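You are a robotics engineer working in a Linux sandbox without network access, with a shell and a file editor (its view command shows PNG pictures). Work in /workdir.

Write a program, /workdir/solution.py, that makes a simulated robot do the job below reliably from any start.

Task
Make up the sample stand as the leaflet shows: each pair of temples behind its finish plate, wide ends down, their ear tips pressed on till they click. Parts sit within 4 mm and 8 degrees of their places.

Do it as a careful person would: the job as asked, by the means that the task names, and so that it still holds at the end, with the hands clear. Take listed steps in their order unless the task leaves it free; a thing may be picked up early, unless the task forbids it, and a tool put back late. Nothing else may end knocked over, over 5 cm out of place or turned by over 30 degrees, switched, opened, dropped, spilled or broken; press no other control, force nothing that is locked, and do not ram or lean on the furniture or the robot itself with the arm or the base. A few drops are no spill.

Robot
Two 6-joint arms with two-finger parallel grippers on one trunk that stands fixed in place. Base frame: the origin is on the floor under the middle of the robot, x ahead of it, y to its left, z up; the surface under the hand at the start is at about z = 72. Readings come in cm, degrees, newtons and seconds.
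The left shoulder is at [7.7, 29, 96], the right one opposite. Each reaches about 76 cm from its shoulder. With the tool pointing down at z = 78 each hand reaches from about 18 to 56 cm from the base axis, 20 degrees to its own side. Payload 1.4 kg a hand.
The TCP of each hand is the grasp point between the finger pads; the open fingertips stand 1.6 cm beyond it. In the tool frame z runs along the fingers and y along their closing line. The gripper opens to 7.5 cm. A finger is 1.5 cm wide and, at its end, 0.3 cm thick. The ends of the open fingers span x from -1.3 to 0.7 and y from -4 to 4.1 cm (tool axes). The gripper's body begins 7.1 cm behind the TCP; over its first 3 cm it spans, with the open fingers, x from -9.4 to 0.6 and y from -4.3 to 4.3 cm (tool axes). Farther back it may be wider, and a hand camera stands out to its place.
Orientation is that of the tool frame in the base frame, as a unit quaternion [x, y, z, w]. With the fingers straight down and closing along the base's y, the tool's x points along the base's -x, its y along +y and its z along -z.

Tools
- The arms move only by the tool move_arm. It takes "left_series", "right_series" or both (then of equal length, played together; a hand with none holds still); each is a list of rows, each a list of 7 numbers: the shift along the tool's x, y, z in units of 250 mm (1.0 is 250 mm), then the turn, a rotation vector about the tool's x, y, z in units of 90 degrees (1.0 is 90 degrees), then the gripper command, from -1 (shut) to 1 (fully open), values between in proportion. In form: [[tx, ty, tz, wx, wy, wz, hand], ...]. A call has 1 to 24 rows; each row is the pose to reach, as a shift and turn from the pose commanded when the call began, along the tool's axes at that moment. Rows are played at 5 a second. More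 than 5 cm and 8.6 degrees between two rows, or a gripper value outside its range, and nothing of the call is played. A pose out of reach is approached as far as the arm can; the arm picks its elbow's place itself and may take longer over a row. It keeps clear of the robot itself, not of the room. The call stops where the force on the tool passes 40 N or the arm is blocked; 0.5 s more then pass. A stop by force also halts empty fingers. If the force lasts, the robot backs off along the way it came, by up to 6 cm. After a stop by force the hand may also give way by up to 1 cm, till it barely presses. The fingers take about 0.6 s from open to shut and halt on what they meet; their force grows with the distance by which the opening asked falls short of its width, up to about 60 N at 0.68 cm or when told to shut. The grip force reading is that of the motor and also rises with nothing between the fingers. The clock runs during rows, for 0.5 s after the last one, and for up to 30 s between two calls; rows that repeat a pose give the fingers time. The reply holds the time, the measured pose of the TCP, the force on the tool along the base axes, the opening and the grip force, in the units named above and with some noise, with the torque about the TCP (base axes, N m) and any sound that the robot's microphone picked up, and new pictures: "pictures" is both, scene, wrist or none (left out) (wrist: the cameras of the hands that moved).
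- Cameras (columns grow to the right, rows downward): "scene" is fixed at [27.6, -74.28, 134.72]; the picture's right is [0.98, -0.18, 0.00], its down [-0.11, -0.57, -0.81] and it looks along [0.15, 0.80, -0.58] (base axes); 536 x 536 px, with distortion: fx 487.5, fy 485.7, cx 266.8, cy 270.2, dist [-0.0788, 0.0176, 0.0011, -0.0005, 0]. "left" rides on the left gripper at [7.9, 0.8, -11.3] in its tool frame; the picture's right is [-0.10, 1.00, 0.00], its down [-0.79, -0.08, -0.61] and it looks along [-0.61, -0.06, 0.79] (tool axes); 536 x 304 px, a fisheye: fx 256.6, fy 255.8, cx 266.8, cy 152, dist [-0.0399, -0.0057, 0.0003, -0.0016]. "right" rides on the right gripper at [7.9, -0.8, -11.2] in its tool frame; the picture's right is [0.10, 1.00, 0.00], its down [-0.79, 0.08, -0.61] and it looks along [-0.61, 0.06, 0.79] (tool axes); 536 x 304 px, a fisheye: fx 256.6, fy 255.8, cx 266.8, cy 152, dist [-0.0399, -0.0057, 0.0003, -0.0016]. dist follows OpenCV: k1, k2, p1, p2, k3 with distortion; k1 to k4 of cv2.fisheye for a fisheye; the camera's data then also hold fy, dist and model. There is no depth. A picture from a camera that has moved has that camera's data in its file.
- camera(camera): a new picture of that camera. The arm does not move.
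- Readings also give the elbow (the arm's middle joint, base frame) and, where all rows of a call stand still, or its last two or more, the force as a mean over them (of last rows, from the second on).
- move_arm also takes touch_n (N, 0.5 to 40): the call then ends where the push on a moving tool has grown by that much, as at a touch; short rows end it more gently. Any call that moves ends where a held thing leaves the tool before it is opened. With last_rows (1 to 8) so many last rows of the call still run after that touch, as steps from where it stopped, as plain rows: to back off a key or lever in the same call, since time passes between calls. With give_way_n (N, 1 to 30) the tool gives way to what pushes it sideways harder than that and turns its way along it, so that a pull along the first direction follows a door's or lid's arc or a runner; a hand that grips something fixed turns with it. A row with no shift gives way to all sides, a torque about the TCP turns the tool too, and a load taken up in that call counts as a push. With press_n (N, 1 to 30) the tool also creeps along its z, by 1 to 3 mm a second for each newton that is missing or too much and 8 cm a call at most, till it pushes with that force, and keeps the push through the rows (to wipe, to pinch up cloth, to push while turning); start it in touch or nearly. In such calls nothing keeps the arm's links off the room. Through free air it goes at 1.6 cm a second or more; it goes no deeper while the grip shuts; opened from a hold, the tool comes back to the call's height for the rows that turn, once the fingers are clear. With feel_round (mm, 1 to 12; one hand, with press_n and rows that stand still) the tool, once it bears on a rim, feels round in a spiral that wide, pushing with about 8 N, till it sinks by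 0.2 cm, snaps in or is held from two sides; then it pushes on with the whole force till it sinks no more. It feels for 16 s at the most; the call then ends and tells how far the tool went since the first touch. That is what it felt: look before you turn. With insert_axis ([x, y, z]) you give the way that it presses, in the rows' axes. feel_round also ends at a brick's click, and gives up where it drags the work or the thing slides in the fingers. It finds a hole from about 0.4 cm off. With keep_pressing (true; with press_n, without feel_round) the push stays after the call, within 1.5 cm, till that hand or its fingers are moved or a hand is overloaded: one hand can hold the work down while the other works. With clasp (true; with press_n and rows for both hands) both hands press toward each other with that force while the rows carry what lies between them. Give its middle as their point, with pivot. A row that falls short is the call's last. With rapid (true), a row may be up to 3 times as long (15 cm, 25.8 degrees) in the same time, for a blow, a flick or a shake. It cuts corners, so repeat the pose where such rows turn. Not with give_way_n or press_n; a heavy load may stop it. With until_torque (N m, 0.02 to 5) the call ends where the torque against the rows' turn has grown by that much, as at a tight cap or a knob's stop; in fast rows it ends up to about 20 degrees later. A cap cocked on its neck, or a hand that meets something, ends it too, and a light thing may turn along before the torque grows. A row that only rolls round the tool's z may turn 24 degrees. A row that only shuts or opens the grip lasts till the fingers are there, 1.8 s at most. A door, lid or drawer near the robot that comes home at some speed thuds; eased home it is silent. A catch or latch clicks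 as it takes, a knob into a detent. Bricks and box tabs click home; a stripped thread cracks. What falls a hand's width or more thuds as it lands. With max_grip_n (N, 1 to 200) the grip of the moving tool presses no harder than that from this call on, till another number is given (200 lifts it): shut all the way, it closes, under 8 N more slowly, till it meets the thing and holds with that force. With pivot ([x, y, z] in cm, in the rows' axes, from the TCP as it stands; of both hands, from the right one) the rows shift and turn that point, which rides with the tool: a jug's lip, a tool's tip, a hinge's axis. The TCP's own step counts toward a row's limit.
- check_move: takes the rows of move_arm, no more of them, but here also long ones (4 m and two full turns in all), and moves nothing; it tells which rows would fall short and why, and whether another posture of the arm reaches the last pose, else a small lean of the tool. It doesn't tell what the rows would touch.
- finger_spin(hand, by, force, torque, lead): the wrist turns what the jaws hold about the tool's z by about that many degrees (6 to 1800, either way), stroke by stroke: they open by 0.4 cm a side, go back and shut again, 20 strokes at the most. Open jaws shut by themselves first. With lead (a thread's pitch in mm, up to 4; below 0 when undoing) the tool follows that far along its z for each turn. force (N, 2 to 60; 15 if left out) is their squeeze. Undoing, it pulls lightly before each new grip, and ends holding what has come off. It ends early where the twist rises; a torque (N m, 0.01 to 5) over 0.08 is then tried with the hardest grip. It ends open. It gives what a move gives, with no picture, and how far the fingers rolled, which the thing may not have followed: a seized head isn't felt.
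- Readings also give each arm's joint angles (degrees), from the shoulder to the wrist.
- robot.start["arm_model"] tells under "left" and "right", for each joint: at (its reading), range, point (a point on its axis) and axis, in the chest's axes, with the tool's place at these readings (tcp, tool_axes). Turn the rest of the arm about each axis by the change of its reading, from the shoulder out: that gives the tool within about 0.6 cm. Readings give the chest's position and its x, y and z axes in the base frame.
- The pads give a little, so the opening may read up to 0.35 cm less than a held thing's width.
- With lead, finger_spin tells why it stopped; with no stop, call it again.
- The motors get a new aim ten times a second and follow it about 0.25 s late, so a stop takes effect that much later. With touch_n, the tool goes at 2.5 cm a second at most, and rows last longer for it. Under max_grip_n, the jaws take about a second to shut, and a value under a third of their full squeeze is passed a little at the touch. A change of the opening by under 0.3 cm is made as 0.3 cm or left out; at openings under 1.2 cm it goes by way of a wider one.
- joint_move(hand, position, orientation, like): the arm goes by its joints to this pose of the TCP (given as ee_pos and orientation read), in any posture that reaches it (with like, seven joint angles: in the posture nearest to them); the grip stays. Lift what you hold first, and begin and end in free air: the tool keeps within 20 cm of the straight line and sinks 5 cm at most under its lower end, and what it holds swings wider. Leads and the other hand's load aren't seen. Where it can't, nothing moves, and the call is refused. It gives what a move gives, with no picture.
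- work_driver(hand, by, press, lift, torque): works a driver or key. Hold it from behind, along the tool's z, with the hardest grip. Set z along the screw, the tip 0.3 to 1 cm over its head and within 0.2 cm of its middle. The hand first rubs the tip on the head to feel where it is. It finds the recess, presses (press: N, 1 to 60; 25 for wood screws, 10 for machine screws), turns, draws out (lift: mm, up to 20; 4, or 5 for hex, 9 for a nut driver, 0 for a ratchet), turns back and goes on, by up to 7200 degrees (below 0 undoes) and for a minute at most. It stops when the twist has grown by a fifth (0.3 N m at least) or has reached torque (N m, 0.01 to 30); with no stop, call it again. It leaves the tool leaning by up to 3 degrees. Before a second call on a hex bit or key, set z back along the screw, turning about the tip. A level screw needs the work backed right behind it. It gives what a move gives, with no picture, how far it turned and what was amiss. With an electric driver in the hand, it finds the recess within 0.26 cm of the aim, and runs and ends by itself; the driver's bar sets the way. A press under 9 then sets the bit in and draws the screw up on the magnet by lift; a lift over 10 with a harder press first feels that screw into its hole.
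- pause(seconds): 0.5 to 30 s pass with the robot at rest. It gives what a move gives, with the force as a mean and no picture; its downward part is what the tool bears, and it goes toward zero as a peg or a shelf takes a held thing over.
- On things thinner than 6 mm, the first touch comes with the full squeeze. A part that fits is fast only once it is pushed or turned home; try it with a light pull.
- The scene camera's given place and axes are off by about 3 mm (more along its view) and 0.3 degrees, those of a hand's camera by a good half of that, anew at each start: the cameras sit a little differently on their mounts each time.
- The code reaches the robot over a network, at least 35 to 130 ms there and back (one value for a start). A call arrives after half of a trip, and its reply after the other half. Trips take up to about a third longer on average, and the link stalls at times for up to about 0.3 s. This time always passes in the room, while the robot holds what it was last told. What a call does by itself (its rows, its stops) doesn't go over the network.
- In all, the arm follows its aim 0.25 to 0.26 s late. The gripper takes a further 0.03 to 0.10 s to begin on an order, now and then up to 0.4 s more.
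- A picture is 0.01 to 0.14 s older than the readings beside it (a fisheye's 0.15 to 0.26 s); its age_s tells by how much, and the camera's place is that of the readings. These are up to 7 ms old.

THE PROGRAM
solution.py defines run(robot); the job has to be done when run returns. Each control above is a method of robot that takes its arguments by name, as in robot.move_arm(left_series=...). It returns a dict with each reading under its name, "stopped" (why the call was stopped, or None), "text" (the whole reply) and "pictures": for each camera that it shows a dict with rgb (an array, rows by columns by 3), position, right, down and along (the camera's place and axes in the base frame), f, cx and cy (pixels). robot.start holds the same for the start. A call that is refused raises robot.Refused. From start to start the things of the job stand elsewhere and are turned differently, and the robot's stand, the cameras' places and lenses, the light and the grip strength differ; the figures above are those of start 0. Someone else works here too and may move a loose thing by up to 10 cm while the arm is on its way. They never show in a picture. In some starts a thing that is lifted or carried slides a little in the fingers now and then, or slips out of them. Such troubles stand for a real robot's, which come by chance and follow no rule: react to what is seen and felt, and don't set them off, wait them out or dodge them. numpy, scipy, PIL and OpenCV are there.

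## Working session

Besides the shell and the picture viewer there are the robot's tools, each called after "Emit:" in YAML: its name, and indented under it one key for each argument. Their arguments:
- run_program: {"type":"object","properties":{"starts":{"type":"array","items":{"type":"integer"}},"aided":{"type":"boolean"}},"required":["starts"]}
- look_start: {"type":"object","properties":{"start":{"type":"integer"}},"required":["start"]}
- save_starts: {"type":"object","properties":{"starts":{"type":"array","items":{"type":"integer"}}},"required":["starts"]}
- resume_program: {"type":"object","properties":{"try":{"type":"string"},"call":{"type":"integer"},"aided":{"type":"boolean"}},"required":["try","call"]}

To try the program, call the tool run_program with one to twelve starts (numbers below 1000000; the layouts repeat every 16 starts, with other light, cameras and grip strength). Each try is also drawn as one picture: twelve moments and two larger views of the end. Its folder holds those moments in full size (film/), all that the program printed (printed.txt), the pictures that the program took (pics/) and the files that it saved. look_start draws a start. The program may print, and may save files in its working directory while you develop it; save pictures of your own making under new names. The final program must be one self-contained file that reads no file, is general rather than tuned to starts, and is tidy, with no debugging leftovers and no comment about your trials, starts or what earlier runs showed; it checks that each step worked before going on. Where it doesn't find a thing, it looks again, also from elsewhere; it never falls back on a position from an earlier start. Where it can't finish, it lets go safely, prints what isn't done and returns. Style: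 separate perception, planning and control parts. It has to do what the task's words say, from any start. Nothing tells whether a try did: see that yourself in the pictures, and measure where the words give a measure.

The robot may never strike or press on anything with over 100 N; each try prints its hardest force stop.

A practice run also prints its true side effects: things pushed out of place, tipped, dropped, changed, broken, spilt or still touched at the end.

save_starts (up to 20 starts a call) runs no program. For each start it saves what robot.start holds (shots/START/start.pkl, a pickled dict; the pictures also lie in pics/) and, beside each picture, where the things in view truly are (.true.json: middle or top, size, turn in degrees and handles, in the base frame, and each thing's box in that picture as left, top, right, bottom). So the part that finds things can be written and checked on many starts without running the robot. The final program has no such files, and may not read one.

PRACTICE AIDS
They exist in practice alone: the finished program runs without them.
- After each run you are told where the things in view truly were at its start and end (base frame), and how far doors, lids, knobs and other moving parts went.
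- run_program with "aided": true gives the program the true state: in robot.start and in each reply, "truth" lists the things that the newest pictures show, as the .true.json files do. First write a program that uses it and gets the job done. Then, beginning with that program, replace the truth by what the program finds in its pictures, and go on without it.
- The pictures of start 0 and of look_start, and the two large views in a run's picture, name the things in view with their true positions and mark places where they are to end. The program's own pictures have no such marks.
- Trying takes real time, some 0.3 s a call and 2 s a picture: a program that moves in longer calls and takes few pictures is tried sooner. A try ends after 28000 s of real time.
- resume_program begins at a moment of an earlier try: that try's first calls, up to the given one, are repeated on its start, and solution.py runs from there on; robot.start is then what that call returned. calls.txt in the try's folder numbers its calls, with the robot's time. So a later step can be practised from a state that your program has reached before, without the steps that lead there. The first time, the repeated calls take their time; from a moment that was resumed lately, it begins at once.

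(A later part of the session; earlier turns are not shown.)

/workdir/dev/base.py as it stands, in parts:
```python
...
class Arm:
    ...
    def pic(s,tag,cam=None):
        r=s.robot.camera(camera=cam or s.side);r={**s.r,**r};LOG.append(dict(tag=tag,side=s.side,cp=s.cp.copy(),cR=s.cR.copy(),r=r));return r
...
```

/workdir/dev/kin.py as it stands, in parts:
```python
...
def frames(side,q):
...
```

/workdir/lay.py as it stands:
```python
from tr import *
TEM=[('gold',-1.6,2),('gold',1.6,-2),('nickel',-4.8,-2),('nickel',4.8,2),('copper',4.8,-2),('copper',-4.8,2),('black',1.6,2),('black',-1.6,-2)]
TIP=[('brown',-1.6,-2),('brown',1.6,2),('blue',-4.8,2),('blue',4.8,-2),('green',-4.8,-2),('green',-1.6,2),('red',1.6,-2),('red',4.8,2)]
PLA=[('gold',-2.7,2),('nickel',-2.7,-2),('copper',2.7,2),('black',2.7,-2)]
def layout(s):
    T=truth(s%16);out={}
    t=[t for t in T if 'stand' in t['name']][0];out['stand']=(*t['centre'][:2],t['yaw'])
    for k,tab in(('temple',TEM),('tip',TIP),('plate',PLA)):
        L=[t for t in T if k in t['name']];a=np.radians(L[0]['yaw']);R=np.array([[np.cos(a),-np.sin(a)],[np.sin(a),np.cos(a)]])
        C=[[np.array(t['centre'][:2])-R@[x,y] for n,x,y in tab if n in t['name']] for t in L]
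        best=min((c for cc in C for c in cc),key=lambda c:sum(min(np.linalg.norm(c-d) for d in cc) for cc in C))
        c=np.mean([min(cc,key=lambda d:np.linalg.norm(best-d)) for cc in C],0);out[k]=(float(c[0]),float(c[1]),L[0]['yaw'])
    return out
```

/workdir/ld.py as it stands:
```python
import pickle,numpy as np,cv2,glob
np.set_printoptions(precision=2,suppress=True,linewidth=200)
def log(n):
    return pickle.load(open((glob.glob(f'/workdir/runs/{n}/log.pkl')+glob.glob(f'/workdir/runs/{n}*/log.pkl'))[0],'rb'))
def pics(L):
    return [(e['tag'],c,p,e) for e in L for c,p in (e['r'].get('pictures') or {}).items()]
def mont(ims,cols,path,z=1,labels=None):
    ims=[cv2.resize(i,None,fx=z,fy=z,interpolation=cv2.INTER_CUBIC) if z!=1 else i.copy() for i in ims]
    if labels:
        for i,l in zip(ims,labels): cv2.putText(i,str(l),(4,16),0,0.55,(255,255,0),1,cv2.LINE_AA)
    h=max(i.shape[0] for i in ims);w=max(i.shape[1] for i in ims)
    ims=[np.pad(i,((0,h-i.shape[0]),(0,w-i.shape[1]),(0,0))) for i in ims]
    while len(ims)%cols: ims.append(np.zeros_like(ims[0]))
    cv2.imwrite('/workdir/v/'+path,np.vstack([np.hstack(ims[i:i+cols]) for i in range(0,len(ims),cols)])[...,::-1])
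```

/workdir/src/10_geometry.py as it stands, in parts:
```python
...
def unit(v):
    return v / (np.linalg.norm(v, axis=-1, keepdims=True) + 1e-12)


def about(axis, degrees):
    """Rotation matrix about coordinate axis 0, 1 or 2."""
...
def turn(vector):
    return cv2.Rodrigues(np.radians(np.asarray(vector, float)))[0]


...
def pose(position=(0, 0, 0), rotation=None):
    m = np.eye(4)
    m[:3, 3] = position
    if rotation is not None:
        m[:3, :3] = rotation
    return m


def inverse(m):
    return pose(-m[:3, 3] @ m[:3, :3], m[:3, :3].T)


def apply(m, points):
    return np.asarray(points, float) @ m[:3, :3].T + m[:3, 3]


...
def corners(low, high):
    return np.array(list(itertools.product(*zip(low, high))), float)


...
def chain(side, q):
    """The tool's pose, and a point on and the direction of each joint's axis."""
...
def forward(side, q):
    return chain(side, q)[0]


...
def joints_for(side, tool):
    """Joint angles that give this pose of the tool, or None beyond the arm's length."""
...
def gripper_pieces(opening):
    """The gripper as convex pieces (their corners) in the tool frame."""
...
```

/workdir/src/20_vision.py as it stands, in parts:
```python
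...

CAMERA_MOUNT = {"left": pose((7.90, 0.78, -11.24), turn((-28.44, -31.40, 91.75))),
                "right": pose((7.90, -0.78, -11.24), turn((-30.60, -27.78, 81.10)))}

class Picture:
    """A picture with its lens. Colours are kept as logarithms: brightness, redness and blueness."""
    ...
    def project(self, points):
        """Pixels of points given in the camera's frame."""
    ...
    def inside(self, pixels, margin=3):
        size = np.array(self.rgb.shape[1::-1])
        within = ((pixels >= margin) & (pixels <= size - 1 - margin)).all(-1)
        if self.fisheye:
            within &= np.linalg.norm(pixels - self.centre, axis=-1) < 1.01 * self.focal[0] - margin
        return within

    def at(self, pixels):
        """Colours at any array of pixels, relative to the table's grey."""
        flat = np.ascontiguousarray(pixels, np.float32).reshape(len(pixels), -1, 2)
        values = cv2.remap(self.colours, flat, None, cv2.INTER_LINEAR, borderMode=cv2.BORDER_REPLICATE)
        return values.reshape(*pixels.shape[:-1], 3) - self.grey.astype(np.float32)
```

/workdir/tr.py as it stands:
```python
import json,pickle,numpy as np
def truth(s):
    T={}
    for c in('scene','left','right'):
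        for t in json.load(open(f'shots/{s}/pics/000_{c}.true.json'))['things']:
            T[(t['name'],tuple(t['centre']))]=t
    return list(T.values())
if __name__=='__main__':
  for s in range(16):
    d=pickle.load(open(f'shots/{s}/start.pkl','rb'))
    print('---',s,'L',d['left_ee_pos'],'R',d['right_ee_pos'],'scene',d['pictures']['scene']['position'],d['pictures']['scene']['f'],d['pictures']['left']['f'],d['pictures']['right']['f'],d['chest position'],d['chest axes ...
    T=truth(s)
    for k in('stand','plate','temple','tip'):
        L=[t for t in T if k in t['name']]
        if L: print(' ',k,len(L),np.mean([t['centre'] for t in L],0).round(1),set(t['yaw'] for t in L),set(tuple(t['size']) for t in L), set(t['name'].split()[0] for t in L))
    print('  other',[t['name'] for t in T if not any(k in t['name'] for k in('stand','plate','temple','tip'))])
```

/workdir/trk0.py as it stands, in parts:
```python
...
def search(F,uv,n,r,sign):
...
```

```bash
cd /workdir && rm src/05_task.py && python3 - <<'EOF'
import re
s=open('src/20_vision.py').read()
s=s.replace('''(7.90, 0.78, -11.24), turn((-28.44, -31.40, 91.75))''','(7.90, 0.77, -11.24), turn((-28.46, -31.38, 91.79))').replace('''(7.90, -0.78, -11.24), turn((-30.60, -27.78, 81.10))''','(7.90, -0.77, -11.22), turn((-30.58, -27.73, 81.12))')
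s+='''

CREASE, OUTLINE, SHAFT, END = range(4)
EDGE = np.dtype([("point", float, 3), ("along", float, 3), ("outward", float, 3), ("half", float), ("kind", int)])


def edges_of(point, along, outward, half, kind):
    edges = np.zeros(len(point), EDGE)
    edges["point"], edges["along"], edges["outward"] = point, along, outward
    edges["half"], edges["kind"] = half, kind
    return edges


class Solid:
    """A convex piece, for hiding and for clearance."""

    def __init__(self, points):
        hull = ConvexHull(points)
        self.points = hull.points[hull.vertices]
        self.planes = np.unique(hull.equations.round(5), axis=0)

    def distance(self, points):
        """Never more than the true distance; below zero inside."""
        return (points @ self.planes[:, :3].T + self.planes[:, 3]).max(-1)

    def hides(self, eye, points, margin):
        start = self.planes[:, :3] @ eye + self.planes[:, 3] - margin
        slope = (points - eye) @ self.planes[:, :3].T
        crossing = -start / np.where(np.abs(slope) < 1e-9, 1e-9, slope)
        enters = np.where(slope < 0, crossing, 0).max(1)
        leaves = np.where(slope >= 0, crossing, 1).min(1)
        return np.maximum(enters, 0) < np.minimum(leaves, 1)


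class Prism:
    """A y-z outline (counter-clockwise) drawn along x, with the boxes that fill it."""

    def __init__(self, outline, length, boxes, spacing=0.35):
        self.solids = [Solid(corners((-length / 2, *low), (length / 2, *high))) for low, high in boxes]
        ring = np.array([(0, y, z) for y, z in outline], float)
        normals = unit(np.cross(np.roll(ring, -1, 0) - ring, X))
        half = X * length / 2
        lines = []
        for i, (a, b) in enumerate(zip(ring, np.roll(ring, -1, 0))):
            lines += [(a - half, a + half, normals[i - 1], normals[i]),
                      (a - half, b - half, -X, normals[i]), (a + half, b + half, X, normals[i])]
        rows = []
        for a, b, first, second in lines:
            count = max(1, int(np.linalg.norm(b - a) / spacing))
            rows += [(a + (b - a) * (k + 0.5) / count, unit(b - a), first, second) for k in range(count)]
        self.samples = np.array(rows)

    def edges(self, eye):
        point, along, first, second = np.moveaxis(self.samples, 1, 0)
        sight = unit(eye - point)
        facing = np.column_stack([(sight * first).sum(1), (sight * second).sum(1)])
        kind = np.where(facing.min(1) > 0, CREASE, OUTLINE)
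        return edges_of(point, along, first + second, 0, kind)[facing.max(1) > 0]


def block(length, depth, height, spacing=0.35):
    back = depth / 2
    return Prism([(-back, 0), (back, 0), (back, height), (-back, height)], length,
                 [((-back, 0), (back, height))], spacing)


class Rod:
    """A slim part along z, given by rows of height, half width and half thickness."""

    def __init__(self, sections, squareness):
        self.sections = np.array(sections, float)
        angle = np.radians(np.arange(0, 360, 15))
        ring = np.column_stack([np.cos(angle), np.sin(angle)])
        self.ring = np.sign(ring) * np.abs(ring) ** (2 / squareness)
        self.points = np.array([(a * x, b * y, z) for z, a, b in sections for x, y in self.ring])
        self.solids = [Solid(corners(self.points.min(0), self.points.max(0)))]

    def edges(self, eye):
        z, a, b = self.sections.T
        heights = np.arange(0.3, z[-1] - 0.45, 0.25)
        across = unit(np.cross(Z, eye))
        radii = np.column_stack([np.interp(heights, z, a), np.interp(heights, z, b)])
        half = ((radii * across[:2]) @ self.ring.T).max(1)
        found = [edges_of(heights[:, None] * Z, Z, across, half, SHAFT)]
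        for height, way, width in ((0, -Z, half[0]), (z[-1], Z, half[-1])):
            outward = unit(np.cross(np.cross(height * Z - eye, way), height * Z - eye))
            point = self.points[np.argmax(self.points @ outward)]
            found.append(edges_of([point - (point @ across) * across], across, outward, width, END))
        return np.concatenate(found)


# Brightness, redness and blueness against the table's grey, each with its spread.
COLOURS = {
    "grey": ((0.3, 0, 0), (0.6, 0.07, 0.07)),
    "tan": ((0.3, 0.15, -0.22), (0.6, 0.08, 0.1)),
}


def likeness(colours, name):
    """From 0 to 1: how well colours fit the named one."""
    if name not in COLOURS:
        return np.ones(colours.shape[:-1])
    mean, spread = COLOURS[name]
    return 1 / (1 + (((colours - mean) / spread) ** 2).sum(-1) ** 2 / 25)


PROFILE_STEP = 0.5
CANDIDATES = 4


def edge_candidates(picture, pixels, normals, half, kind, colour, reach):
    """Searches along each normal. Gives the shifts (pixels) of the likeliest edges and their worth."""
    pad = 14
    shifts = np.arange(-np.ceil(reach.max()) - pad, np.ceil(reach.max()) + pad + 0.1, PROFILE_STEP)
    tangents = normals[:, ::-1] * (1, -1)
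    line = pixels[:, None] + shifts[:, None] * normals[:, None]

    def beside(distance):
        return picture.at(line + (distance * tangents)[:, None])

    def moved(values, distance):
        steps = np.round(np.broadcast_to(distance, len(values)) / PROFILE_STEP).astype(int)
        index = np.clip(np.arange(len(shifts)) + steps[:, None], 0, len(shifts) - 1)
        return values[np.arange(len(values))[:, None], index]

    smear = np.where(kind == END, 0.3 * half, 1.2)[:, None]
    profile = (beside(-smear) + beside(0 * smear) + beside(smear)) / 3
    change = moved(profile, -1) - moved(profile, 1)
    strength = np.linalg.norm(change, axis=2)
    alike = likeness(profile, colour)
    if (kind >= SHAFT).any():
        width = np.maximum(half, 1.2)
        rising, falling = -moved(change, -width), moved(change, width)
        sides = np.sqrt(moved(strength, -width) * moved(strength, width))
        closed = (unit(rising) * unit(falling)).sum(2)
        flanks = np.stack([profile - beside(way * (half + 2.5)[:, None]) for way in (1, -1)])
        ridge = np.linalg.norm(flanks, axis=3).min(0)
        within, beyond = (sum(moved(ridge, way * d) for d in (1.5, 3, 4.5)) / 3 for way in (-1, 1))
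        shaft = (kind == SHAFT)[:, None]
        trust = np.where(shaft, alike * np.clip(1.2 + closed, 0.2, 1),
                         moved(alike, -2.5) * np.clip(1.3 - 1.3 * beyond / (within + 1e-3), 0, 1))
        strength = np.where(shaft, sides, strength)
    else:
        trust = np.maximum(moved(alike, -2), moved(alike, -1.5))
        if colour == "grey":
            differs = np.where(change[..., 0] > 0, 1, 0.5) * (0.3 + 0.7 * moved(alike, 2))
        else:
            differs = np.where(moved(alike, 2.5) < trust, 1, 0.4)
        trust = trust * np.where((kind == OUTLINE)[:, None], differs, 0.7)
    before, after = moved(strength, -PROFILE_STEP), moved(strength, PROFILE_STEP)
    peak = (strength >= before) & (strength > after) & (np.abs(shifts) <= reach[:, None])
    worth = peak * trust * strength ** 2 / (strength ** 2 + 0.06 ** 2)
    exact = shifts + PROFILE_STEP * np.clip((before - after) / (2 * (before - 2 * strength + after) - 1e-9), -1, 1)
    best = np.argsort(-worth, axis=1)[:, :CANDIDATES]
    return np.take_along_axis(exact, best, 1), np.take_along_axis(worth, best, 1)


def best_shift(model, shifts, worth, noise, random):
    """Finds z, a priori standard normal, for which model @ z meets the most candidates.

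    Gives z and the weight that each edge has in it.
    """
    def votes(z, blur):
        gaps = shifts - (z @ model.T)[..., None]
        return worth * np.exp(-0.5 * (gaps / blur) ** 2)

    def score(z, blur):
        return (votes(z, blur).max(-1) / noise ** 2).sum(-1) - 0.5 * (z ** 2).sum(-1)

    size = model.shape[1]
    spread = np.sqrt((model ** 2).sum(1).mean())
    blurs = np.geomspace(max(0.3 * spread, 1.2), 0.6, 7)
    starts = np.zeros((1, size))
    if spread > 1:
        trials = 1.3 * random.standard_normal((int(min(1500, 150 * spread)), size))
        scores = np.concatenate([score(batch, blurs[0]) for batch in np.array_split(trials, 10)])
        starts = np.vstack([starts, trials[np.argsort(-scores)[:12]]])
    z = starts
    for blur in np.repeat(blurs, 2):
        vote = votes(z, blur)
        total = vote.sum(-1) + 1e-12
        weight = total / (total + 0.25) / noise ** 2 / max(1, blur) ** 2
        aim = (vote * shifts).sum(-1) / total
        normal = np.eye(size) + (model.T * weight[:, None]) @ model
        z = np.linalg.solve(normal, ((weight * aim) @ model)[..., None])[..., 0]
    best = np.argmax(score(z, 0.8))
    return z[best], weight[best], votes(z[best], 0.8).max(-1)

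'''
open('src/20_vision.py','w').write(s)
EOF
cat > src/22_belief.py <<'EOF'
# ======================================================================================
# Perception: where things are, and how sure that is
# ======================================================================================

class Frame:
    """A pose relative to a parent, with six numbers in the belief for its error."""

    def __init__(self, belief, local, parent=None, shape=None, colour=None):
        self.local, self.parent, self.shape, self.colour = local, parent, shape, colour
        self.index = slice(6 * len(belief.frames), 6 * len(belief.frames) + 6)
        belief.frames.append(self)
        belief.covariance = np.pad(belief.covariance, (0, 6))

    @property
    def world(self):
        return self.local if self.parent is None else self.parent.world @ self.local

    def correct(self, error):
        self.local = self.local @ pose(error[:3], turn(error[3:]))

    def twists(self):
        """For each of the six numbers: the shift of the base origin and the turn (radians) it stands for."""
        world = self.world
        axes = world[:3, :3].T
        spins = np.radians(axes)
        return np.block([[axes, np.zeros((3, 3))], [np.cross(world[:3, 3], spins), spins]])

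    def lineage(self):
        return [self] + (self.parent.lineage() if self.parent else [])


class ToolFrame(Frame):
    """A hand's true pose: its reading, corrected by an offset at each joint."""

    def __init__(self, belief, side):
        super().__init__(belief, np.eye(4))
        self.side, self.offsets, self.joints, self.opening = side, np.zeros(6), None, 7.5

    def correct(self, error):
        self.offsets = self.offsets + error
        self.local = forward(self.side, self.joints + self.offsets)

    def twists(self):
        _, points, axes = chain(self.side, self.joints + self.offsets)
        spins = np.radians(axes)
        return np.hstack([np.cross(points, spins), spins])


class Belief:
    """All frames and the covariance of their errors, improved by fitting edges in pictures."""

    def __init__(self):
        self.frames = []
        self.covariance = np.zeros((0, 0))
        self.random = np.random.default_rng(0)

    def doubt(self, frame, spread):
        self.covariance[frame.index, frame.index] += np.diag(np.square(spread))

    def forget(self, frame, spread):
        self.covariance[frame.index, :] = self.covariance[:, frame.index] = 0
        self.doubt(frame, spread)

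    def correct(self, error):
        for frame in self.frames:
            frame.correct(error[frame.index])

    def relative_twists(self, frame, reference):
        """How every error moves a frame against another one."""
        twists = np.zeros((len(self.covariance), 6))
        for sign, start in ((1, frame), (-1, reference)):
            for link in start.lineage() if start else []:
                twists[link.index] += sign * link.twists()
        return twists

    def sensitivity(self, frame, reference, points, directions):
        """How every error moves points of a frame along directions, against the reference."""
        return np.hstack([directions, np.cross(points, directions)]) @ self.relative_twists(frame, reference).T

    def observe(self, model, gaps, noise):
        """Takes in plain measurements: model @ error = gaps."""
        shared = self.covariance @ model.T
        gain = shared @ np.linalg.inv(model @ shared + np.diag(np.broadcast_to(noise, len(gaps)) ** 2))
        self.covariance -= gain @ shared.T
        self.correct(gain @ gaps)

    def reparent(self, frame, parent):
        """Keeps a frame where it is, but has it ride on another one from now on."""
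        change = np.eye(len(self.covariance))
        change[frame.index] = np.linalg.solve(frame.twists().T, self.relative_twists(frame, parent).T)
        self.covariance = change @ self.covariance @ change.T
        frame.local, frame.parent = inverse(parent.world) @ frame.world, parent

    def visible_edges(self, picture, camera, frame, screens):
        """A frame's edges in view: their pixels, normals, half widths, kinds and sensitivities."""
        eye, world = camera.world, frame.world
        edges = frame.shape.edges(apply(inverse(world), eye[:3, 3]))
        points = apply(world, edges["point"])
        shown = picture.inside(picture.project(apply(inverse(eye), points)), 5)
        for owner, place, solids, margin in screens:
            if shown.any() and not (owner is frame and isinstance(frame.shape, Rod)):
                local = apply(inverse(place), np.vstack([eye[:3, 3], points[shown]]))
                near = -0.02 if owner is frame or owner is frame.parent and owner.shape else margin
                shown[shown] = ~np.any([solid.hides(local[0], local[1:], near) for solid in solids], 0)
        edges, points = edges[shown], points[shown]
        nudged = picture.project(apply(inverse(eye), points + 0.01 * np.vstack([np.zeros(3), np.eye(3)])[:, None]))
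        pixels, slopes = nudged[0], np.moveaxis(nudged[1:] - nudged[0], 0, 2) / 0.01
        along, outward = (np.einsum("nij,nj->ni", slopes, edges[key] @ world[:3, :3].T) for key in ("along", "outward"))
        normals = unit(along[:, ::-1] * (1, -1))
        across = (normals * outward).sum(1)
        normals *= np.where(across < 0, -1, 1)[:, None]
        half = edges["half"] * np.where(edges["kind"] == END, np.linalg.norm(along, axis=1), np.abs(across))
        model = self.sensitivity(frame, camera, points, np.einsum("ni,nij->nj", normals, slopes))
        density = np.clip(np.linalg.norm(along, axis=1) * 0.3 / 4, 0.02, 1)
        noise = np.where(edges["kind"] == END, 0.45, 0.9 / np.sqrt(density))
        return dict(pixels=pixels, normals=normals, half=half, kind=edges["kind"], model=model, noise=noise)

    def match(self, picture, camera, frames, screens, widest):
        """One round of edge search. Gives the error found, what it takes off the covariance, and the support."""
        views = [(frame, self.visible_edges(picture, camera, frame, screens)) for frame in frames]
        views = [(frame, view) for frame, view in views if len(view["kind"]) >= 4]
        if not views:
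            return 0 * self.covariance[0], 0, {}
        values, vectors = np.linalg.eigh(self.covariance)
        root = vectors * np.sqrt(np.maximum(values, 0))
        found = []
        for frame, view in views:
            reach = np.clip(2 + 3.5 * np.linalg.norm(view["model"] @ root, axis=1), 2.5, widest)
            found.append(edge_candidates(picture, view["pixels"], view["normals"], view["half"], view["kind"],
                                         frame.colour, reach))
        model, noise = (np.concatenate([view[key] for _, view in views]) for key in ("model", "noise"))
        shifts, worth = (np.vstack(column) for column in zip(*found))
        model = model @ root
        values, vectors = np.linalg.eigh(model.T @ model)
        basis = vectors[:, values > min(0.02, values[-1] / 2)][:, -24:]
        model, root = model @ basis, root @ basis
        z, weight, support = best_shift(model, shifts, worth, noise, self.random)
        identity = np.eye(len(z))
        gained = root @ (identity - np.linalg.inv(identity + (model.T * weight) @ model)) @ root.T
        parts = np.split(support, np.cumsum([len(view["kind"]) for _, view in views])[:-1])
        self.last = views, parts
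        return root @ z, gained, {frame: (view["kind"], part) for (frame, view), part in zip(views, parts)}
EOF
cat > lib.py <<'EOF'
import glob
exec(''.join(open(f).read()+'\n' for f in sorted(glob.glob('/workdir/src/*.py'))))
from ld import *
from lay import *
EOF
cat > t1.py <<'EOF'
from lib import *
import time,sys
D=dict(stand=None,temple=(13.6,8,3.8),tip=(13.6,8,2.8),plate=(12,8,2.4))
STAND=Prism([(-5.2,0),(5.2,0),(5.2,3.8),(0,3.8),(0,2.8),(-5.2,2.8)],29.2,[((-5.2,0),(5.2,2.8)),((0,0),(5.2,3.8))])
def overlay(B,pic,cam,frames,scr,z=2):
    im=cv2.resize(pic.rgb,None,fx=z,fy=z,interpolation=cv2.INTER_CUBIC)
    views,parts=B.last
    for (f,v),s in zip(views,parts):
        for p,w in zip(v['pixels'],s): cv2.circle(im,tuple(((p+.5)*z*16-8).astype(int)),12,(0,255,0) if w>.25 else (255,0,0),-1,cv2.LINE_AA,4)
    return im[::-1,::-1] if pic.fisheye else im
def tablegrey(pic,cam,scr,c):
    g=np.array([(x,y,72) for x in np.arange(-15,15,1.5)+c[0] for y in np.arange(-30,30,1.5)+c[1]]);eye=cam.world
    uv=pic.project(apply(inverse(eye),g));ok=pic.inside(uv)
    for o,pl,so,m in scr:
        l=apply(inverse(pl),np.vstack([eye[:3,3],g]));ok&=~np.any([s.hides(l[0],l[1:],1) for s in so],0)
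    pic.grey=pic.grey+np.median(pic.at(uv[ok][:,None])[:,0],0)
def setup(s):
    lay=layout(s);B=Belief();F={}
    for k in D:
        F[k]=Frame(B,pose((*lay[k][:2],72),about(2,lay[k][2])),None,STAND if k=='stand' else block(*D[k]),'tan' if k=='stand' else 'grey');B.doubt(F[k],[.04,.04,0,0,0,.3])
    T={h:ToolFrame(B,h) for h in SIDES};C={h:Frame(B,CAMERA_MOUNT[h],T[h]) for h in SIDES}
    for h in SIDES: B.doubt(T[h],[1.5]*6);T[h].joints=np.array([-45,18,83,78,90,0.]);T[h].correct(np.zeros(6))
    return B,F,T,C
if __name__=='__main__':
  ims=[];OUT=[]
  for s in (2,22,8,25,11,31):
    B,F,T,C=setup(s);P=pics(log('009_start%d'%s))
    for i in (4,5,1,2,3,6,7,8,9,10,11,12):
        t,h,p,e=P[i];pic=Picture(h,p);t0=time.time()
        T[h].joints=joints_for(h,pic.stated_pose@inverse(CAMERA_MOUNT[h]));T[h].correct(np.zeros(6))
        B.doubt(T[h],[.5]*6)
        scr=[(f,f.world,f.shape.solids,.1) for f in F.values()]+[(T[h],T[h].world,[Solid(x) for x in gripper_pieces(7.5)[:7]],.35)]
        tablegrey(pic,C[h],scr,(50,0))
        for w in ((50,20,8,3) if i in(4,6) else (20,6,3)):
            scr=[(f,f.world,f.shape.solids,.1) for f in F.values()]+[(T[h],T[h].world,scr[-1][2],.35)]
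            d,g,sup=B.match(pic,C[h],list(F.values()) if w<50 else [F['stand']],scr,w);B.correct(d)
        B.covariance-=g
        print(s,i,t,h,'dq',T[h].offsets,{k:(len(sup[f][1]),round(float(sup[f][1].mean()),2)) for k,f in F.items() if f in sup},pic.grey,'%.2f'%(time.time()-t0))
        OUT.append((s,i,h,T[h].joints,T[h].offsets,B.covariance[T[h].index,T[h].index].copy()))
        if s==int(sys.argv[1]): ims.append(overlay(B,pic,C[h],F,scr))
  pickle.dump(OUT,open('dq.pkl','wb'))
  mont([ims[i] for i in (1,3,4,7,8,11)],2,'a.png',.85)
EOF
python3 t1.py 11
```

```text
2 4 stand left dq [-1.42  4.68 -6.4   5.73 -0.7  -2.72] {'stand': (425, 0.54), 'temple': (138, 0.4), 'tip': (86, 0.66), 'plate': (52, 0.27)} [4.6  0.02 0.  ] 0.33
2 5 stand left dq [-1.68  5.39 -7.51  7.51 -0.92 -3.12] {'stand': (338, 0.61), 'temple': (106, 0.4), 'tip': (106, 0.63), 'plate': (4, 0.44)} [4.6  0.02 0.  ] 0.13
2 1 temple left dq [-0.5   5.56 -8.51  6.96 -1.41 -1.3 ] {'stand': (530, 0.66), 'temple': (172, 0.41), 'tip': (148, 0.58), 'plate': (186, 0.26)} [4.73 0.02 0.  ] 0.18
2 2 temple left dq [-0.13  5.28 -9.12  8.21 -0.9  -0.94] {'stand': (426, 0.67), 'temple': (168, 0.47), 'tip': (32, 0.58), 'plate': (141, 0.31)} [4.62 0.02 0.  ] 0.15
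2 3 temple left dq [ -0.7    8.62 -10.74   9.75  -2.1   -1.45] {'stand': (446, 0.54), 'temple': (205, 0.36), 'tip': (145, 0.55), 'plate': (99, 0.24)} [4.63 0.02 0.  ] 0.18
2 6 stand right dq [ 0.41  1.03 -1.33 -0.38 -0.46 -0.63] {'stand': (418, 0.65), 'temple': (21, 0.18), 'tip': (21, 0.59), 'plate': (151, 0.45)} [ 4.61 -0.   -0.01] 0.26
2 7 tip right dq [ 0.56  0.78 -2.23  1.3  -0.08 -0.36] {'stand': (449, 0.62), 'temple': (183, 0.32), 'tip': (168, 0.71), 'plate': (102, 0.41)} [ 4.57 -0.01 -0.01] 0.18
2 8 tip right dq [ 0.13  0.28 -1.19  0.69 -0.25 -0.86] {'stand': (321, 0.6), 'temple': (146, 0.32), 'tip': (163, 0.62), 'plate': (135, 0.39)} [ 4.69 -0.01 -0.01] 0.15
2 9 tip right dq [-0.03 -1.02 -0.22  1.12 -0.61 -1.51] {'stand': (413, 0.6), 'temple': (41, 0.11), 'tip': (164, 0.54), 'plate': (120, 0.25)} [ 4.68 -0.   -0.01] 0.17
2 10 plate right dq [ 0.31  0.17 -0.27 -0.88 -0.25 -1.08] {'stand': (499, 0.62), 'temple': (114, 0.36), 'tip': (48, 0.75), 'plate': (186, 0.38)} [ 4.66 -0.   -0.02] 0.16
2 11 plate right dq [ 0.25 -0.7   0.54 -0.5   0.19 -1.21] {'stand': (523, 0.53), 'temple': (168, 0.32), 'tip': (55, 0.73), 'plate': (183, 0.41)} [ 4.74 -0.   -0.01] 0.18
2 12 plate right dq [-0.12 -0.19  0.5  -1.19 -0.6  -1.61] {'stand': (126, 0.58), 'tip': (50, 0.42), 'plate': (135, 0.34)} [ 4.66 -0.   -0.01] 0.09
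22 4 stand left dq [ 2.24 -2.58  3.82 -5.32  0.38  4.42] {'stand': (310, 0.63), 'temple': (169, 0.43), 'tip': (113, 0.5), 'plate': (148, 0.12)} [ 4.48 -0.01  0.04] 0.29
22 5 stand left dq [ 2.26 -2.46  3.48 -4.78  1.13  3.88] {'stand': (349, 0.67), 'temple': (140, 0.42), 'tip': (127, 0.49), 'plate': (127, 0.13)} [ 4.49 -0.01  0.04] 0.16
22 1 temple left dq [ 2.11 -4.59  3.59 -3.48  1.36  4.12] {'stand': (380, 0.7), 'temple': (178, 0.66), 'tip': (204, 0.48), 'plate': (186, 0.16)} [ 4.54 -0.01  0.04] 0.17
22 2 temple left dq [ 1.2  -4.28  3.86 -3.5   0.93  3.2 ] {'stand': (250, 0.68), 'temple': (176, 0.69), 'tip': (16, 0.59), 'plate': (143, 0.17)} [ 4.38 -0.01  0.04] 0.11
22 3 temple left dq [ 0.15 -5.5   3.62 -2.91  0.44  1.68] {'stand': (498, 0.64), 'temple': (209, 0.4), 'tip': (200, 0.41), 'plate': (165, 0.12)} [ 4.57 -0.01  0.04] 0.19
22 6 stand right dq [ 1.08  1.53 -2.59  1.16  1.67 -1.79] {'stand': (361, 0.74), 'temple': (74, 0.25), 'tip': (30, 0.42), 'plate': (157, 0.36)} [4.47 0.01 0.01] 0.25
22 7 tip right dq [ 1.37  0.88 -1.91  1.21  2.05 -1.15] {'stand': (294, 0.64), 'tip': (174, 0.57), 'plate': (104, 0.39)} [4.4  0.02 0.01] 0.12
22 8 tip right dq [ 1.    1.05 -1.99  1.26  1.86 -1.66] {'stand': (212, 0.61), 'tip': (154, 0.59), 'plate': (110, 0.36)} [4.36 0.03 0.01] 0.10
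22 9 tip right dq [ 0.61  0.01 -0.84  0.8   1.5  -2.16] {'stand': (293, 0.52), 'temple': (210, 0.34), 'tip': (168, 0.36), 'plate': (105, 0.31)} [4.68 0.02 0.02] 0.17
22 10 plate right dq [ 1.03 -0.11 -0.63  0.22  2.06 -1.04] {'stand': (336, 0.64), 'temple': (210, 0.42), 'tip': (59, 0.64), 'plate': (158, 0.38)} [4.56 0.02 0.01] 0.15
22 11 plate right dq [ 1.17 -0.02 -0.34  0.05  2.15 -0.99] {'stand': (269, 0.57), 'temple': (148, 0.33), 'tip': (69, 0.77), 'plate': (152, 0.5)} [4.38 0.02 0.01] 0.13
22 12 plate right dq [ 0.37  0.16 -0.89  0.71  1.06 -2.65] {'stand': (201, 0.5), 'temple': (28, 0.19), 'tip': (49, 0.43), 'plate': (138, 0.28)} [4.58 0.03 0.01] 0.12
8 4 stand left dq [-0.66  2.02 -2.45  3.16 -0.78 -2.05] {'stand': (464, 0.55), 'tip': (204, 0.45), 'plate': (23, 0.51)} [ 4.54 -0.01  0.01] 0.29
8 5 stand left dq [-0.82  3.69 -6.64  5.84 -0.93 -2.28] {'stand': (410, 0.56), 'tip': (204, 0.37), 'plate': (94, 0.42)} [ 4.55 -0.01  0.01] 0.17
8 1 temple left dq [-0.43  5.03 -9.73  8.16 -0.91 -1.39] {'stand': (239, 0.63), 'temple': (178, 0.58), 'tip': (204, 0.55), 'plate': (134, 0.37)} [ 4.74 -0.01  0.01] 0.14
8 2 temple left dq [ -0.04   5.45 -11.71   9.99  -0.52  -1.02] {'stand': (326, 0.57), 'temple': (168, 0.65), 'tip': (204, 0.47), 'plate': (186, 0.38)} [ 4.56 -0.01  0.01] 0.17
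8 3 temple left dq [-0.53  2.59 -7.64 10.04 -0.53 -1.09] {'stand': (261, 0.47), 'temple': (210, 0.53), 'tip': (193, 0.27)} [ 4.67 -0.    0.01] 0.13
8 6 stand right dq [-0.26  1.13 -3.13  3.07 -0.84 -0.58] {'stand': (437, 0.56), 'temple': (210, 0.47), 'plate': (156, 0.34)} [ 4.6  -0.01  0.01] 0.37
8 7 tip right dq [-0.42  1.85 -4.96  4.22 -1.04 -1.09] {'stand': (297, 0.54), 'temple': (194, 0.42), 'tip': (165, 0.7), 'plate': (94, 0.47)} [ 4.67 -0.01  0.01] 0.17
8 8 tip right dq [-1.06  1.6  -4.59  4.49 -1.25 -1.35] {'stand': (120, 0.55), 'temple': (57, 0.47), 'tip': (169, 0.67), 'plate': (184, 0.38)} [ 4.67 -0.01  0.01] 0.12
8 9 tip right dq [-0.54 -1.28 -0.42  2.86 -1.28 -1.43] {'stand': (323, 0.44), 'temple': (177, 0.27), 'tip': (162, 0.53), 'plate': (51, 0.26)} [ 4.81 -0.01  0.01] 0.17
8 10 plate right dq [-0.46  0.06 -0.66  0.76 -0.94 -0.7 ] {'stand': (530, 0.53), 'tip': (53, 0.44), 'plate': (158, 0.4)} [ 4.64 -0.02  0.01] 0.16
8 11 plate right dq [-0.22 -0.39  0.58  0.15 -0.93 -0.57] {'stand': (483, 0.49), 'temple': (77, 0.27), 'tip': (71, 0.3), 'plate': (148, 0.42)} [ 4.72 -0.02  0.01] 0.17
8 12 plate right dq [-0.55 -0.91  0.54  1.32 -1.09 -1.22] {'stand': (243, 0.55), 'plate': (163, 0.36)} [ 4.44 -0.02  0.  ] 0.11
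25 4 stand left dq [ 1.7  -0.33 -0.01 -0.74  2.44  0.57] {'stand': (377, 0.73), 'temple': (210, 0.46), 'tip': (200, 0.39), 'plate': (25, 0.36)} [ 4.45 -0.    0.04] 0.36
25 5 stand left dq [ 0.07 -0.29 -0.12 -0.09  0.76 -1.69] {'stand': (355, 0.76), 'temple': (190, 0.31), 'tip': (202, 0.37)} [ 4.47 -0.01  0.04] 0.17
25 1 temple left dq [ 0.84 -1.04 -0.14  0.14  1.71 -0.31] {'stand': (356, 0.73), 'temple': (210, 0.37), 'tip': (58, 0.43), 'plate': (186, 0.35)} [ 4.36 -0.    0.04] 0.16
25 2 temple left dq [ 1.26 -1.06 -0.42  0.89  2.78  0.5 ] {'stand': (158, 0.76), 'temple': (210, 0.54)} [ 4.46 -0.    0.04] 0.09
25 3 temple left dq [ 0.59 -1.31  0.26  0.24  1.83 -0.71] {'stand': (390, 0.7), 'temple': (178, 0.42), 'tip': (85, 0.24), 'plate': (186, 0.28)} [ 4.56 -0.    0.04] 0.17
25 6 stand right dq [ 0.5  -0.21  0.74 -1.19  0.31 -1.19] {'stand': (251, 0.93), 'temple': (77, 0.31), 'plate': (127, 0.3)} [4.57 0.02 0.03] 0.19
25 7 tip right dq [ 0.04  1.04 -2.14  1.07 -0.43 -0.93] {'stand': (182, 0.67), 'temple': (126, 0.38), 'tip': (204, 0.55), 'plate': (75, 0.46)} [4.62 0.02 0.04] 0.12
25 8 tip right dq [-0.05  1.37 -2.72  1.92 -0.31 -1.28] {'stand': (144, 0.61), 'tip': (134, 0.67), 'plate': (84, 0.45)} [4.55 0.02 0.04] 0.09
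25 9 tip right dq [-0.19 -1.1   1.8  -1.33 -0.78 -1.43] {'stand': (439, 0.73), 'temple': (195, 0.23), 'tip': (169, 0.36), 'plate': (134, 0.4)} [4.68 0.02 0.04] 0.21
25 10 plate right dq [-0.31 -1.09  2.21 -2.01 -0.78 -1.56] {'stand': (521, 0.6), 'temple': (144, 0.36), 'tip': (37, 0.44), 'plate': (158, 0.44)} [4.69 0.02 0.04] 0.17
25 11 plate right dq [ 0.24 -2.    3.9  -2.33 -0.15 -1.55] {'stand': (480, 0.56), 'temple': (156, 0.13), 'tip': (85, 0.26), 'plate': (183, 0.36)} [4.51 0.02 0.04] 0.18
25 12 plate right dq [-0.36 -1.52  2.91 -2.14 -0.91 -1.88] {'stand': (174, 0.62), 'tip': (16, 0.36), 'plate': (131, 0.37)} [4.6  0.02 0.03] 0.09
11 4 stand left dq [ 0.78 -2.85  4.49 -5.81 -1.94 -1.4 ] {'stand': (399, 0.63), 'tip': (204, 0.33), 'plate': (60, 0.08)} [4.56 0.02 0.02] 0.26
11 5 stand left dq [ 1.3  -2.71  4.08 -5.53 -1.22 -0.97] {'stand': (364, 0.64), 'tip': (204, 0.29), 'plate': (32, 0.18)} [4.55 0.02 0.02] 0.14
11 1 temple left dq [ 0.52 -3.64  2.   -3.01 -0.87 -1.41] {'stand': (428, 0.63), 'temple': (178, 0.48), 'tip': (204, 0.33), 'plate': (180, 0.16)} [ 4.58 -0.    0.02] 0.18
11 2 temple left dq [ 0.79 -2.43  0.5  -1.5  -0.68 -1.34] {'stand': (503, 0.64), 'temple': (174, 0.53), 'tip': (119, 0.34), 'plate': (179, 0.16)} [ 4.57 -0.    0.02] 0.19
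11 3 temple left dq [ 0.58 -4.67  1.06 -0.74 -0.19 -1.8 ] {'stand': (292, 0.55), 'temple': (190, 0.39), 'tip': (204, 0.28), 'plate': (99, 0.12)} [4.71 0.01 0.02] 0.16
11 6 stand right dq [-1.61  5.   -8.54  8.21  0.46 -1.96] {'stand': (412, 0.64), 'temple': (99, 0.47), 'plate': (104, 0.2)} [ 4.81  0.05 -0.02] 0.26
11 7 tip right dq [-2.76  5.82 -6.39  6.56  0.83 -3.73] {'stand': (194, 0.59), 'temple': (18, 0.07), 'tip': (165, 0.55), 'plate': (88, 0.39)} [ 4.45  0.06 -0.03] 0.10
11 8 tip right dq [-3.26  5.38 -7.2   8.24  0.38 -3.92] {'stand': (65, 0.76), 'tip': (170, 0.58), 'plate': (158, 0.42)} [ 4.86  0.05 -0.02] 0.09
11 9 tip right dq [-3.11  4.21 -4.3   5.53  0.35 -3.24] {'stand': (226, 0.61), 'temple': (210, 0.3), 'tip': (160, 0.42), 'plate': (72, 0.29)} [ 4.47  0.04 -0.02] 0.14
11 10 plate right dq [-0.23  4.73 -5.5   4.88  0.12 -0.5 ] {'stand': (494, 0.57), 'temple': (134, 0.53), 'tip': (65, 0.65), 'plate': (158, 0.43)} [ 4.79  0.06 -0.02] 0.16
11 11 plate right dq [ 0.41  4.86 -7.02  6.96  0.51  0.59] {'stand': (442, 0.57), 'temple': (158, 0.25), 'tip': (82, 0.52), 'plate': (143, 0.5)} [ 4.66  0.06 -0.02] 0.17
11 12 plate right dq [-0.27  3.12 -5.22  8.42  0.53  0.08] {'stand': (259, 0.65), 'plate': (136, 0.3)} [ 4.68  0.06 -0.03] 0.10
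31 4 stand left dq [ 0.94  1.38 -2.34  1.47  2.01 -4.16] {'stand': (450, 0.63), 'tip': (204, 0.57), 'plate': (129, 0.27)} [ 4.77  0.01 -0.  ] 0.31
31 5 stand left dq [ 1.07  2.02 -3.54  2.34  2.28 -4.  ] {'stand': (412, 0.59), 'tip': (158, 0.63), 'plate': (140, 0.2)} [ 4.7   0.01 -0.01] 0.16
31 1 temple left dq [ 1.68  3.11 -7.16  5.29  2.79 -3.18] {'stand': (371, 0.65), 'temple': (178, 0.54), 'tip': (204, 0.38), 'plate': (186, 0.23)} [ 4.69  0.01 -0.  ] 0.18
31 2 temple left dq [ 2.15  3.57 -8.79  6.61  3.46 -2.68] {'stand': (422, 0.62), 'temple': (173, 0.65), 'plate': (114, 0.21)} [ 4.73  0.   -0.  ] 0.15
31 3 temple left dq [ 2.11  0.47 -4.73  6.74  4.24 -2.66] {'stand': (220, 0.54), 'temple': (210, 0.52), 'tip': (204, 0.4), 'plate': (128, 0.15)} [4.75 0.01 0.  ] 0.15
31 6 stand right dq [-0.36  5.76 -9.32  8.08  0.29 -3.57] {'stand': (408, 0.6), 'temple': (210, 0.4), 'plate': (80, 0.31)} [ 4.67 -0.02  0.01] 0.28
31 7 tip right dq [ -0.22   6.66 -10.42   9.01   0.79  -3.91] {'stand': (108, 0.58), 'temple': (165, 0.37), 'tip': (174, 0.68), 'plate': (84, 0.44)} [ 4.85 -0.01  0.01] 0.11
31 8 tip right dq [ -0.41   6.65 -10.27   8.93   0.36  -3.83] {'stand': (46, 0.52), 'temple': (66, 0.33), 'tip': (162, 0.63), 'plate': (106, 0.39)} [4.68 0.   0.01] 0.09
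31 9 tip right dq [-0.86  4.06 -6.72  8.38 -0.13 -3.6 ] {'stand': (246, 0.45), 'temple': (140, 0.28), 'tip': (157, 0.51), 'plate': (124, 0.2)} [ 4.86 -0.02  0.01] 0.16
31 10 plate right dq [ 0.87  6.65 -5.59  7.64  1.29 -1.95] {'stand': (383, 0.53), 'temple': (177, 0.28), 'tip': (44, 0.82), 'plate': (150, 0.39)} [ 4.9  -0.02  0.01] 0.16
31 11 plate right dq [ 1.69  6.12 -6.03  7.1   0.99 -1.81] {'stand': (100, 0.1), 'temple': (210, 0.15), 'tip': (94, 0.04), 'plate': (175, 0.26)} [ 4.83 -0.02  0.01] 0.13
31 12 plate right dq [ 0.64  6.   -5.95  8.7   1.52 -0.25] {'stand': (319, 0.27), 'tip': (54, 0.04), 'plate': (90, 0.17)} [ 4.69 -0.01 -0.  ] 0.14
```

View /workdir/v/a.png

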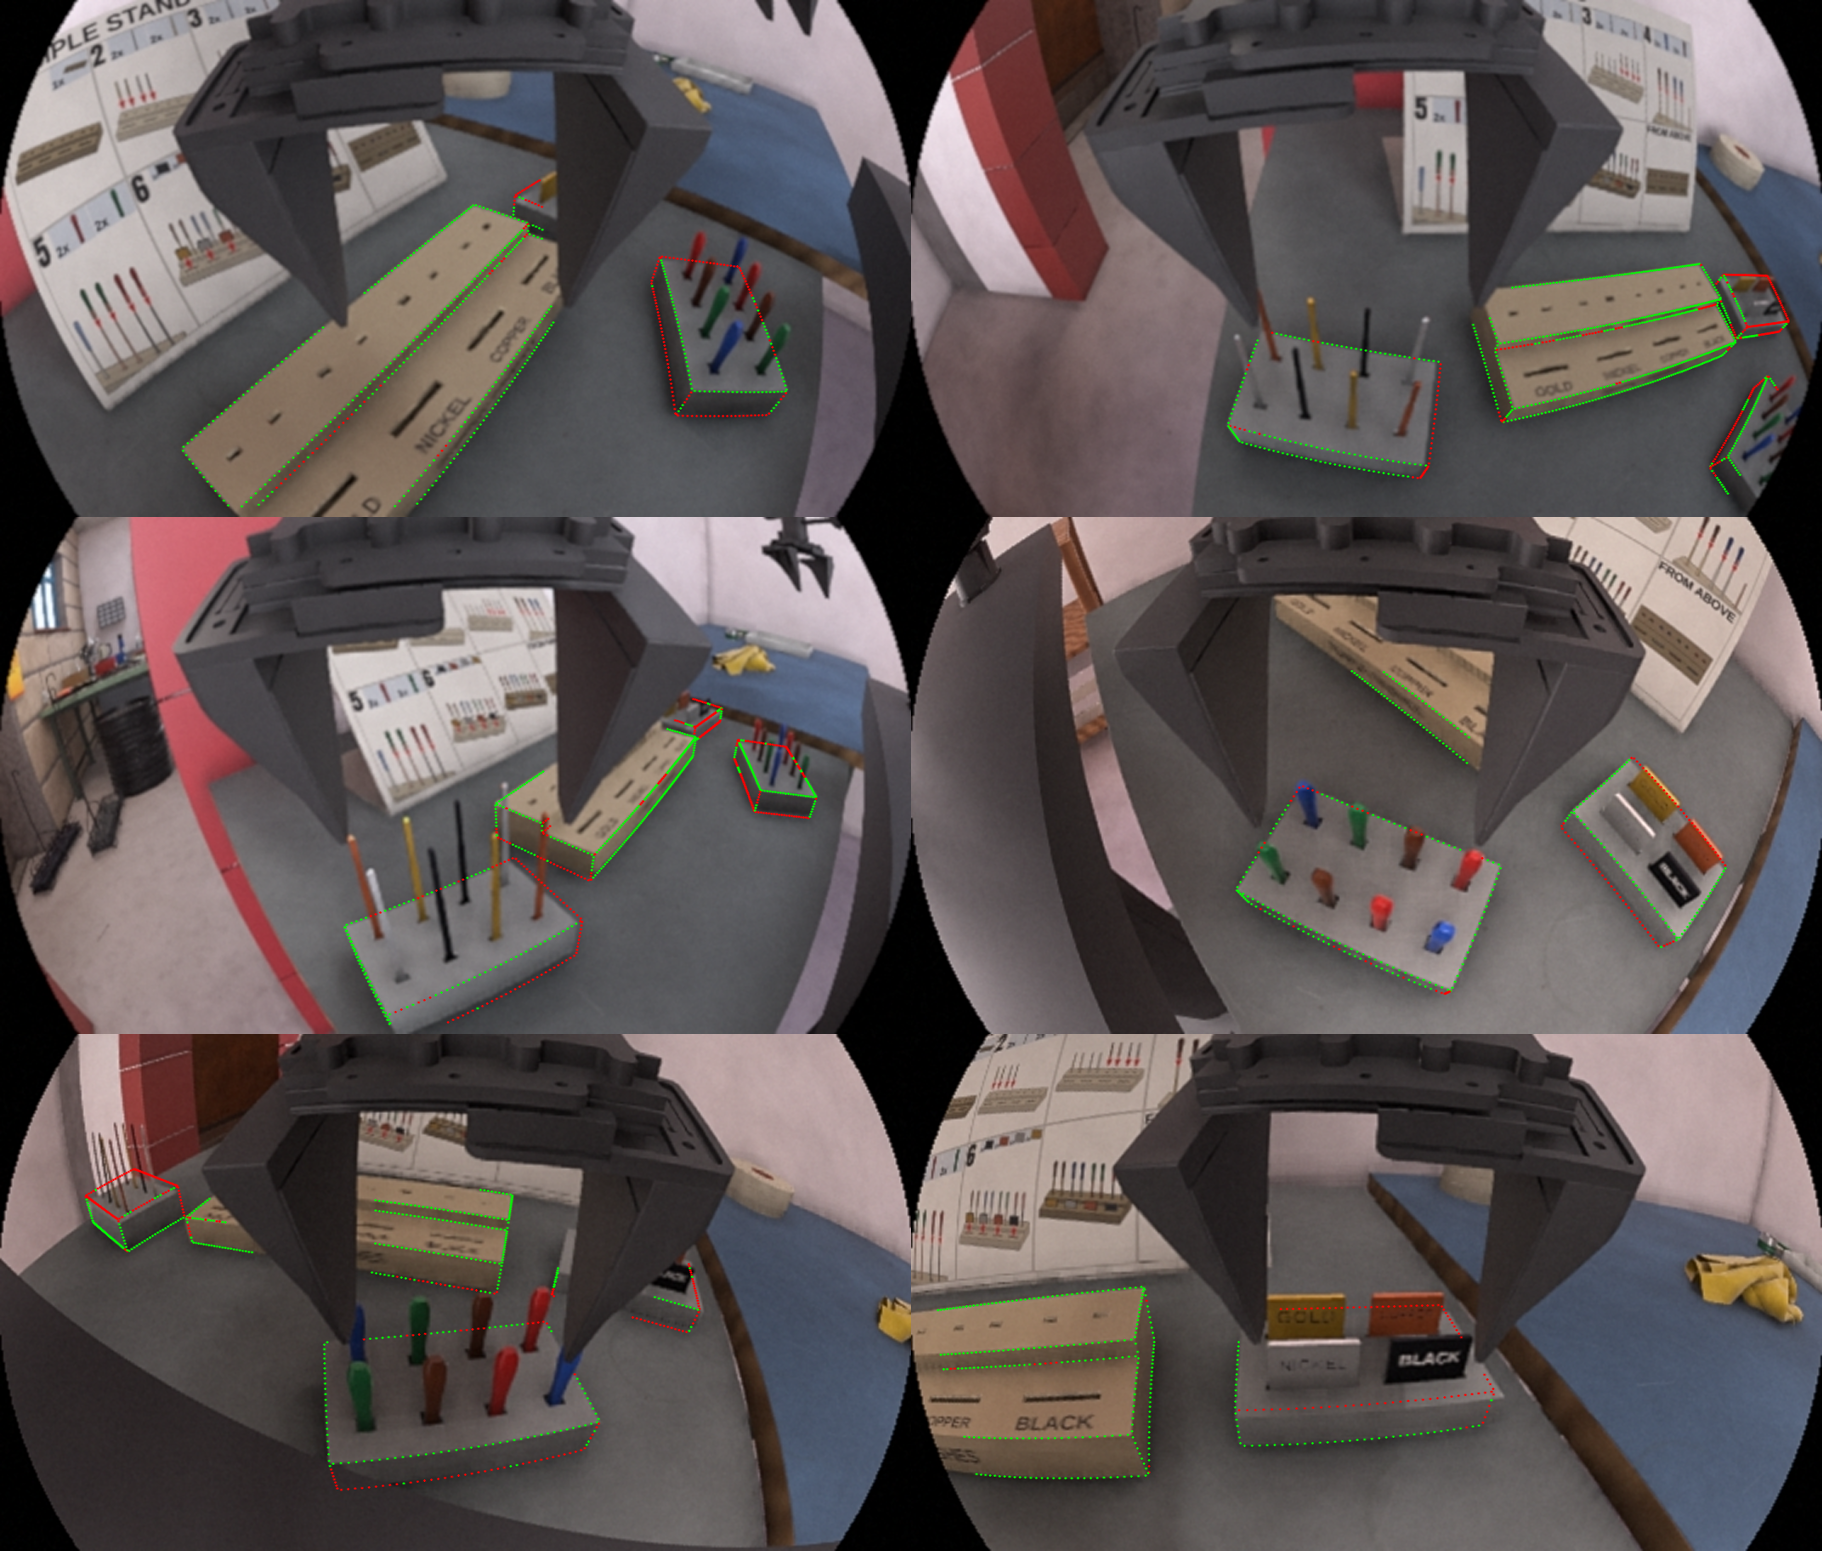

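```bash
cd /workdir && cat > t2.py <<'EOF'
from t1 import *
class Dim(Frame):
    def correct(s,e):
        s.d=s.d+e[:3];s.f.shape=block(*s.d)
class B2(Belief):
    def sensitivity(s,frame,ref,points,directions):
        m=super().sensitivity(frame,ref,points,directions)
        if hasattr(frame,'dim'):
            l=apply(inverse(frame.world),points);dl=directions@frame.world[:3,:3]
            m[:,frame.dim.index.start:frame.dim.index.start+3]=dl*l/frame.dim.d
        return m
import t1;t1.Belief=B2
D.update(temple=(13.6,8,3.6),tip=(13.8,8,2.8),plate=(13,8,2.3))
OUT=[]
for s in (2,22,8,25,11,31):
    B,F,T,C=setup(s);P=pics(log('009_start%d'%s))
    for k in('temple','tip','plate'):
        d=Dim(B,np.eye(4));d.d=np.array(D[k],float);d.f=F[k];F[k].dim=d;B.doubt(d,[.3,.3,.3,0,0,0])
    for i in (4,5,1,2,3,6,7,8,9,10,11,12):
        t,h,p,e=P[i];pic=Picture(h,p);t0=time.time()
        T[h].joints=joints_for(h,pic.stated_pose@inverse(CAMERA_MOUNT[h]));T[h].correct(np.zeros(6))
        B.doubt(T[h],[1.2]*6)
        scr=[(f,f.world,f.shape.solids,.1) for f in F.values()]+[(T[h],T[h].world,[Solid(x) for x in gripper_pieces(7.5)[:7]],.35)]
        tablegrey(pic,C[h],scr,(50,0))
        for w in ((50,20,8,3) if i in(4,6) else (30,6,3)):
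            scr=[(f,f.world,f.shape.solids,.1) for f in F.values()]+[(T[h],T[h].world,scr[-1][2],.35)]
            d,g,sup=B.match(pic,C[h],list(F.values()) if w<50 else [F['stand']],scr,w);B.correct(d)
        B.covariance-=g
        OUT.append((s,i,h,T[h].joints,T[h].world,np.mean(np.concatenate([v[1] for v in sup.values()])),{k:f.world for k,f in F.items()}))
    print(s,[F[k].dim.d for k in('temple','tip','plate')],np.array([o[5] for o in OUT[-12:]]))
pickle.dump(OUT,open('dq.pkl','wb'))
EOF
python3 t2.py
```

```text
2 [array([13.23,  7.98,  3.08]), array([13.54,  8.09,  2.51]), array([12.53,  8.08,  1.86])] [0.54 0.6  0.65 0.68 0.55 0.63 0.63 0.59 0.56 0.62 0.56 0.54]
22 [array([13.43,  8.15,  3.09]), array([13.52,  8.11,  2.46]), array([12.58,  8.11,  1.83])] [0.58 0.57 0.62 0.62 0.58 0.64 0.67 0.64 0.56 0.65 0.7  0.5 ]
8 [array([13.25,  8.06,  3.06]), array([13.36,  8.09,  2.42]), array([12.61,  8.11,  1.84])] [0.56 0.53 0.63 0.6  0.55 0.55 0.56 0.58 0.55 0.55 0.49 0.51]
25 [array([13.47,  8.1 ,  3.13]), array([13.35,  8.04,  2.47]), array([12.55,  8.06,  1.79])] [0.68 0.65 0.67 0.75 0.64 0.73 0.6  0.67 0.63 0.63 0.52 0.57]
11 [array([13.42,  8.1 ,  3.12]), array([13.4 ,  8.03,  2.5 ]), array([12.47,  8.04,  1.87])] [0.55 0.57 0.56 0.6  0.52 0.63 0.58 0.63 0.55 0.61 0.61 0.58]
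31 [array([13.35,  8.08,  3.14]), array([13.39,  8.07,  2.39]), array([12.47,  8.04,  1.83])] [0.61 0.58 0.56 0.62 0.53 0.57 0.6  0.63 0.53 0.56 0.48 0.49]
```

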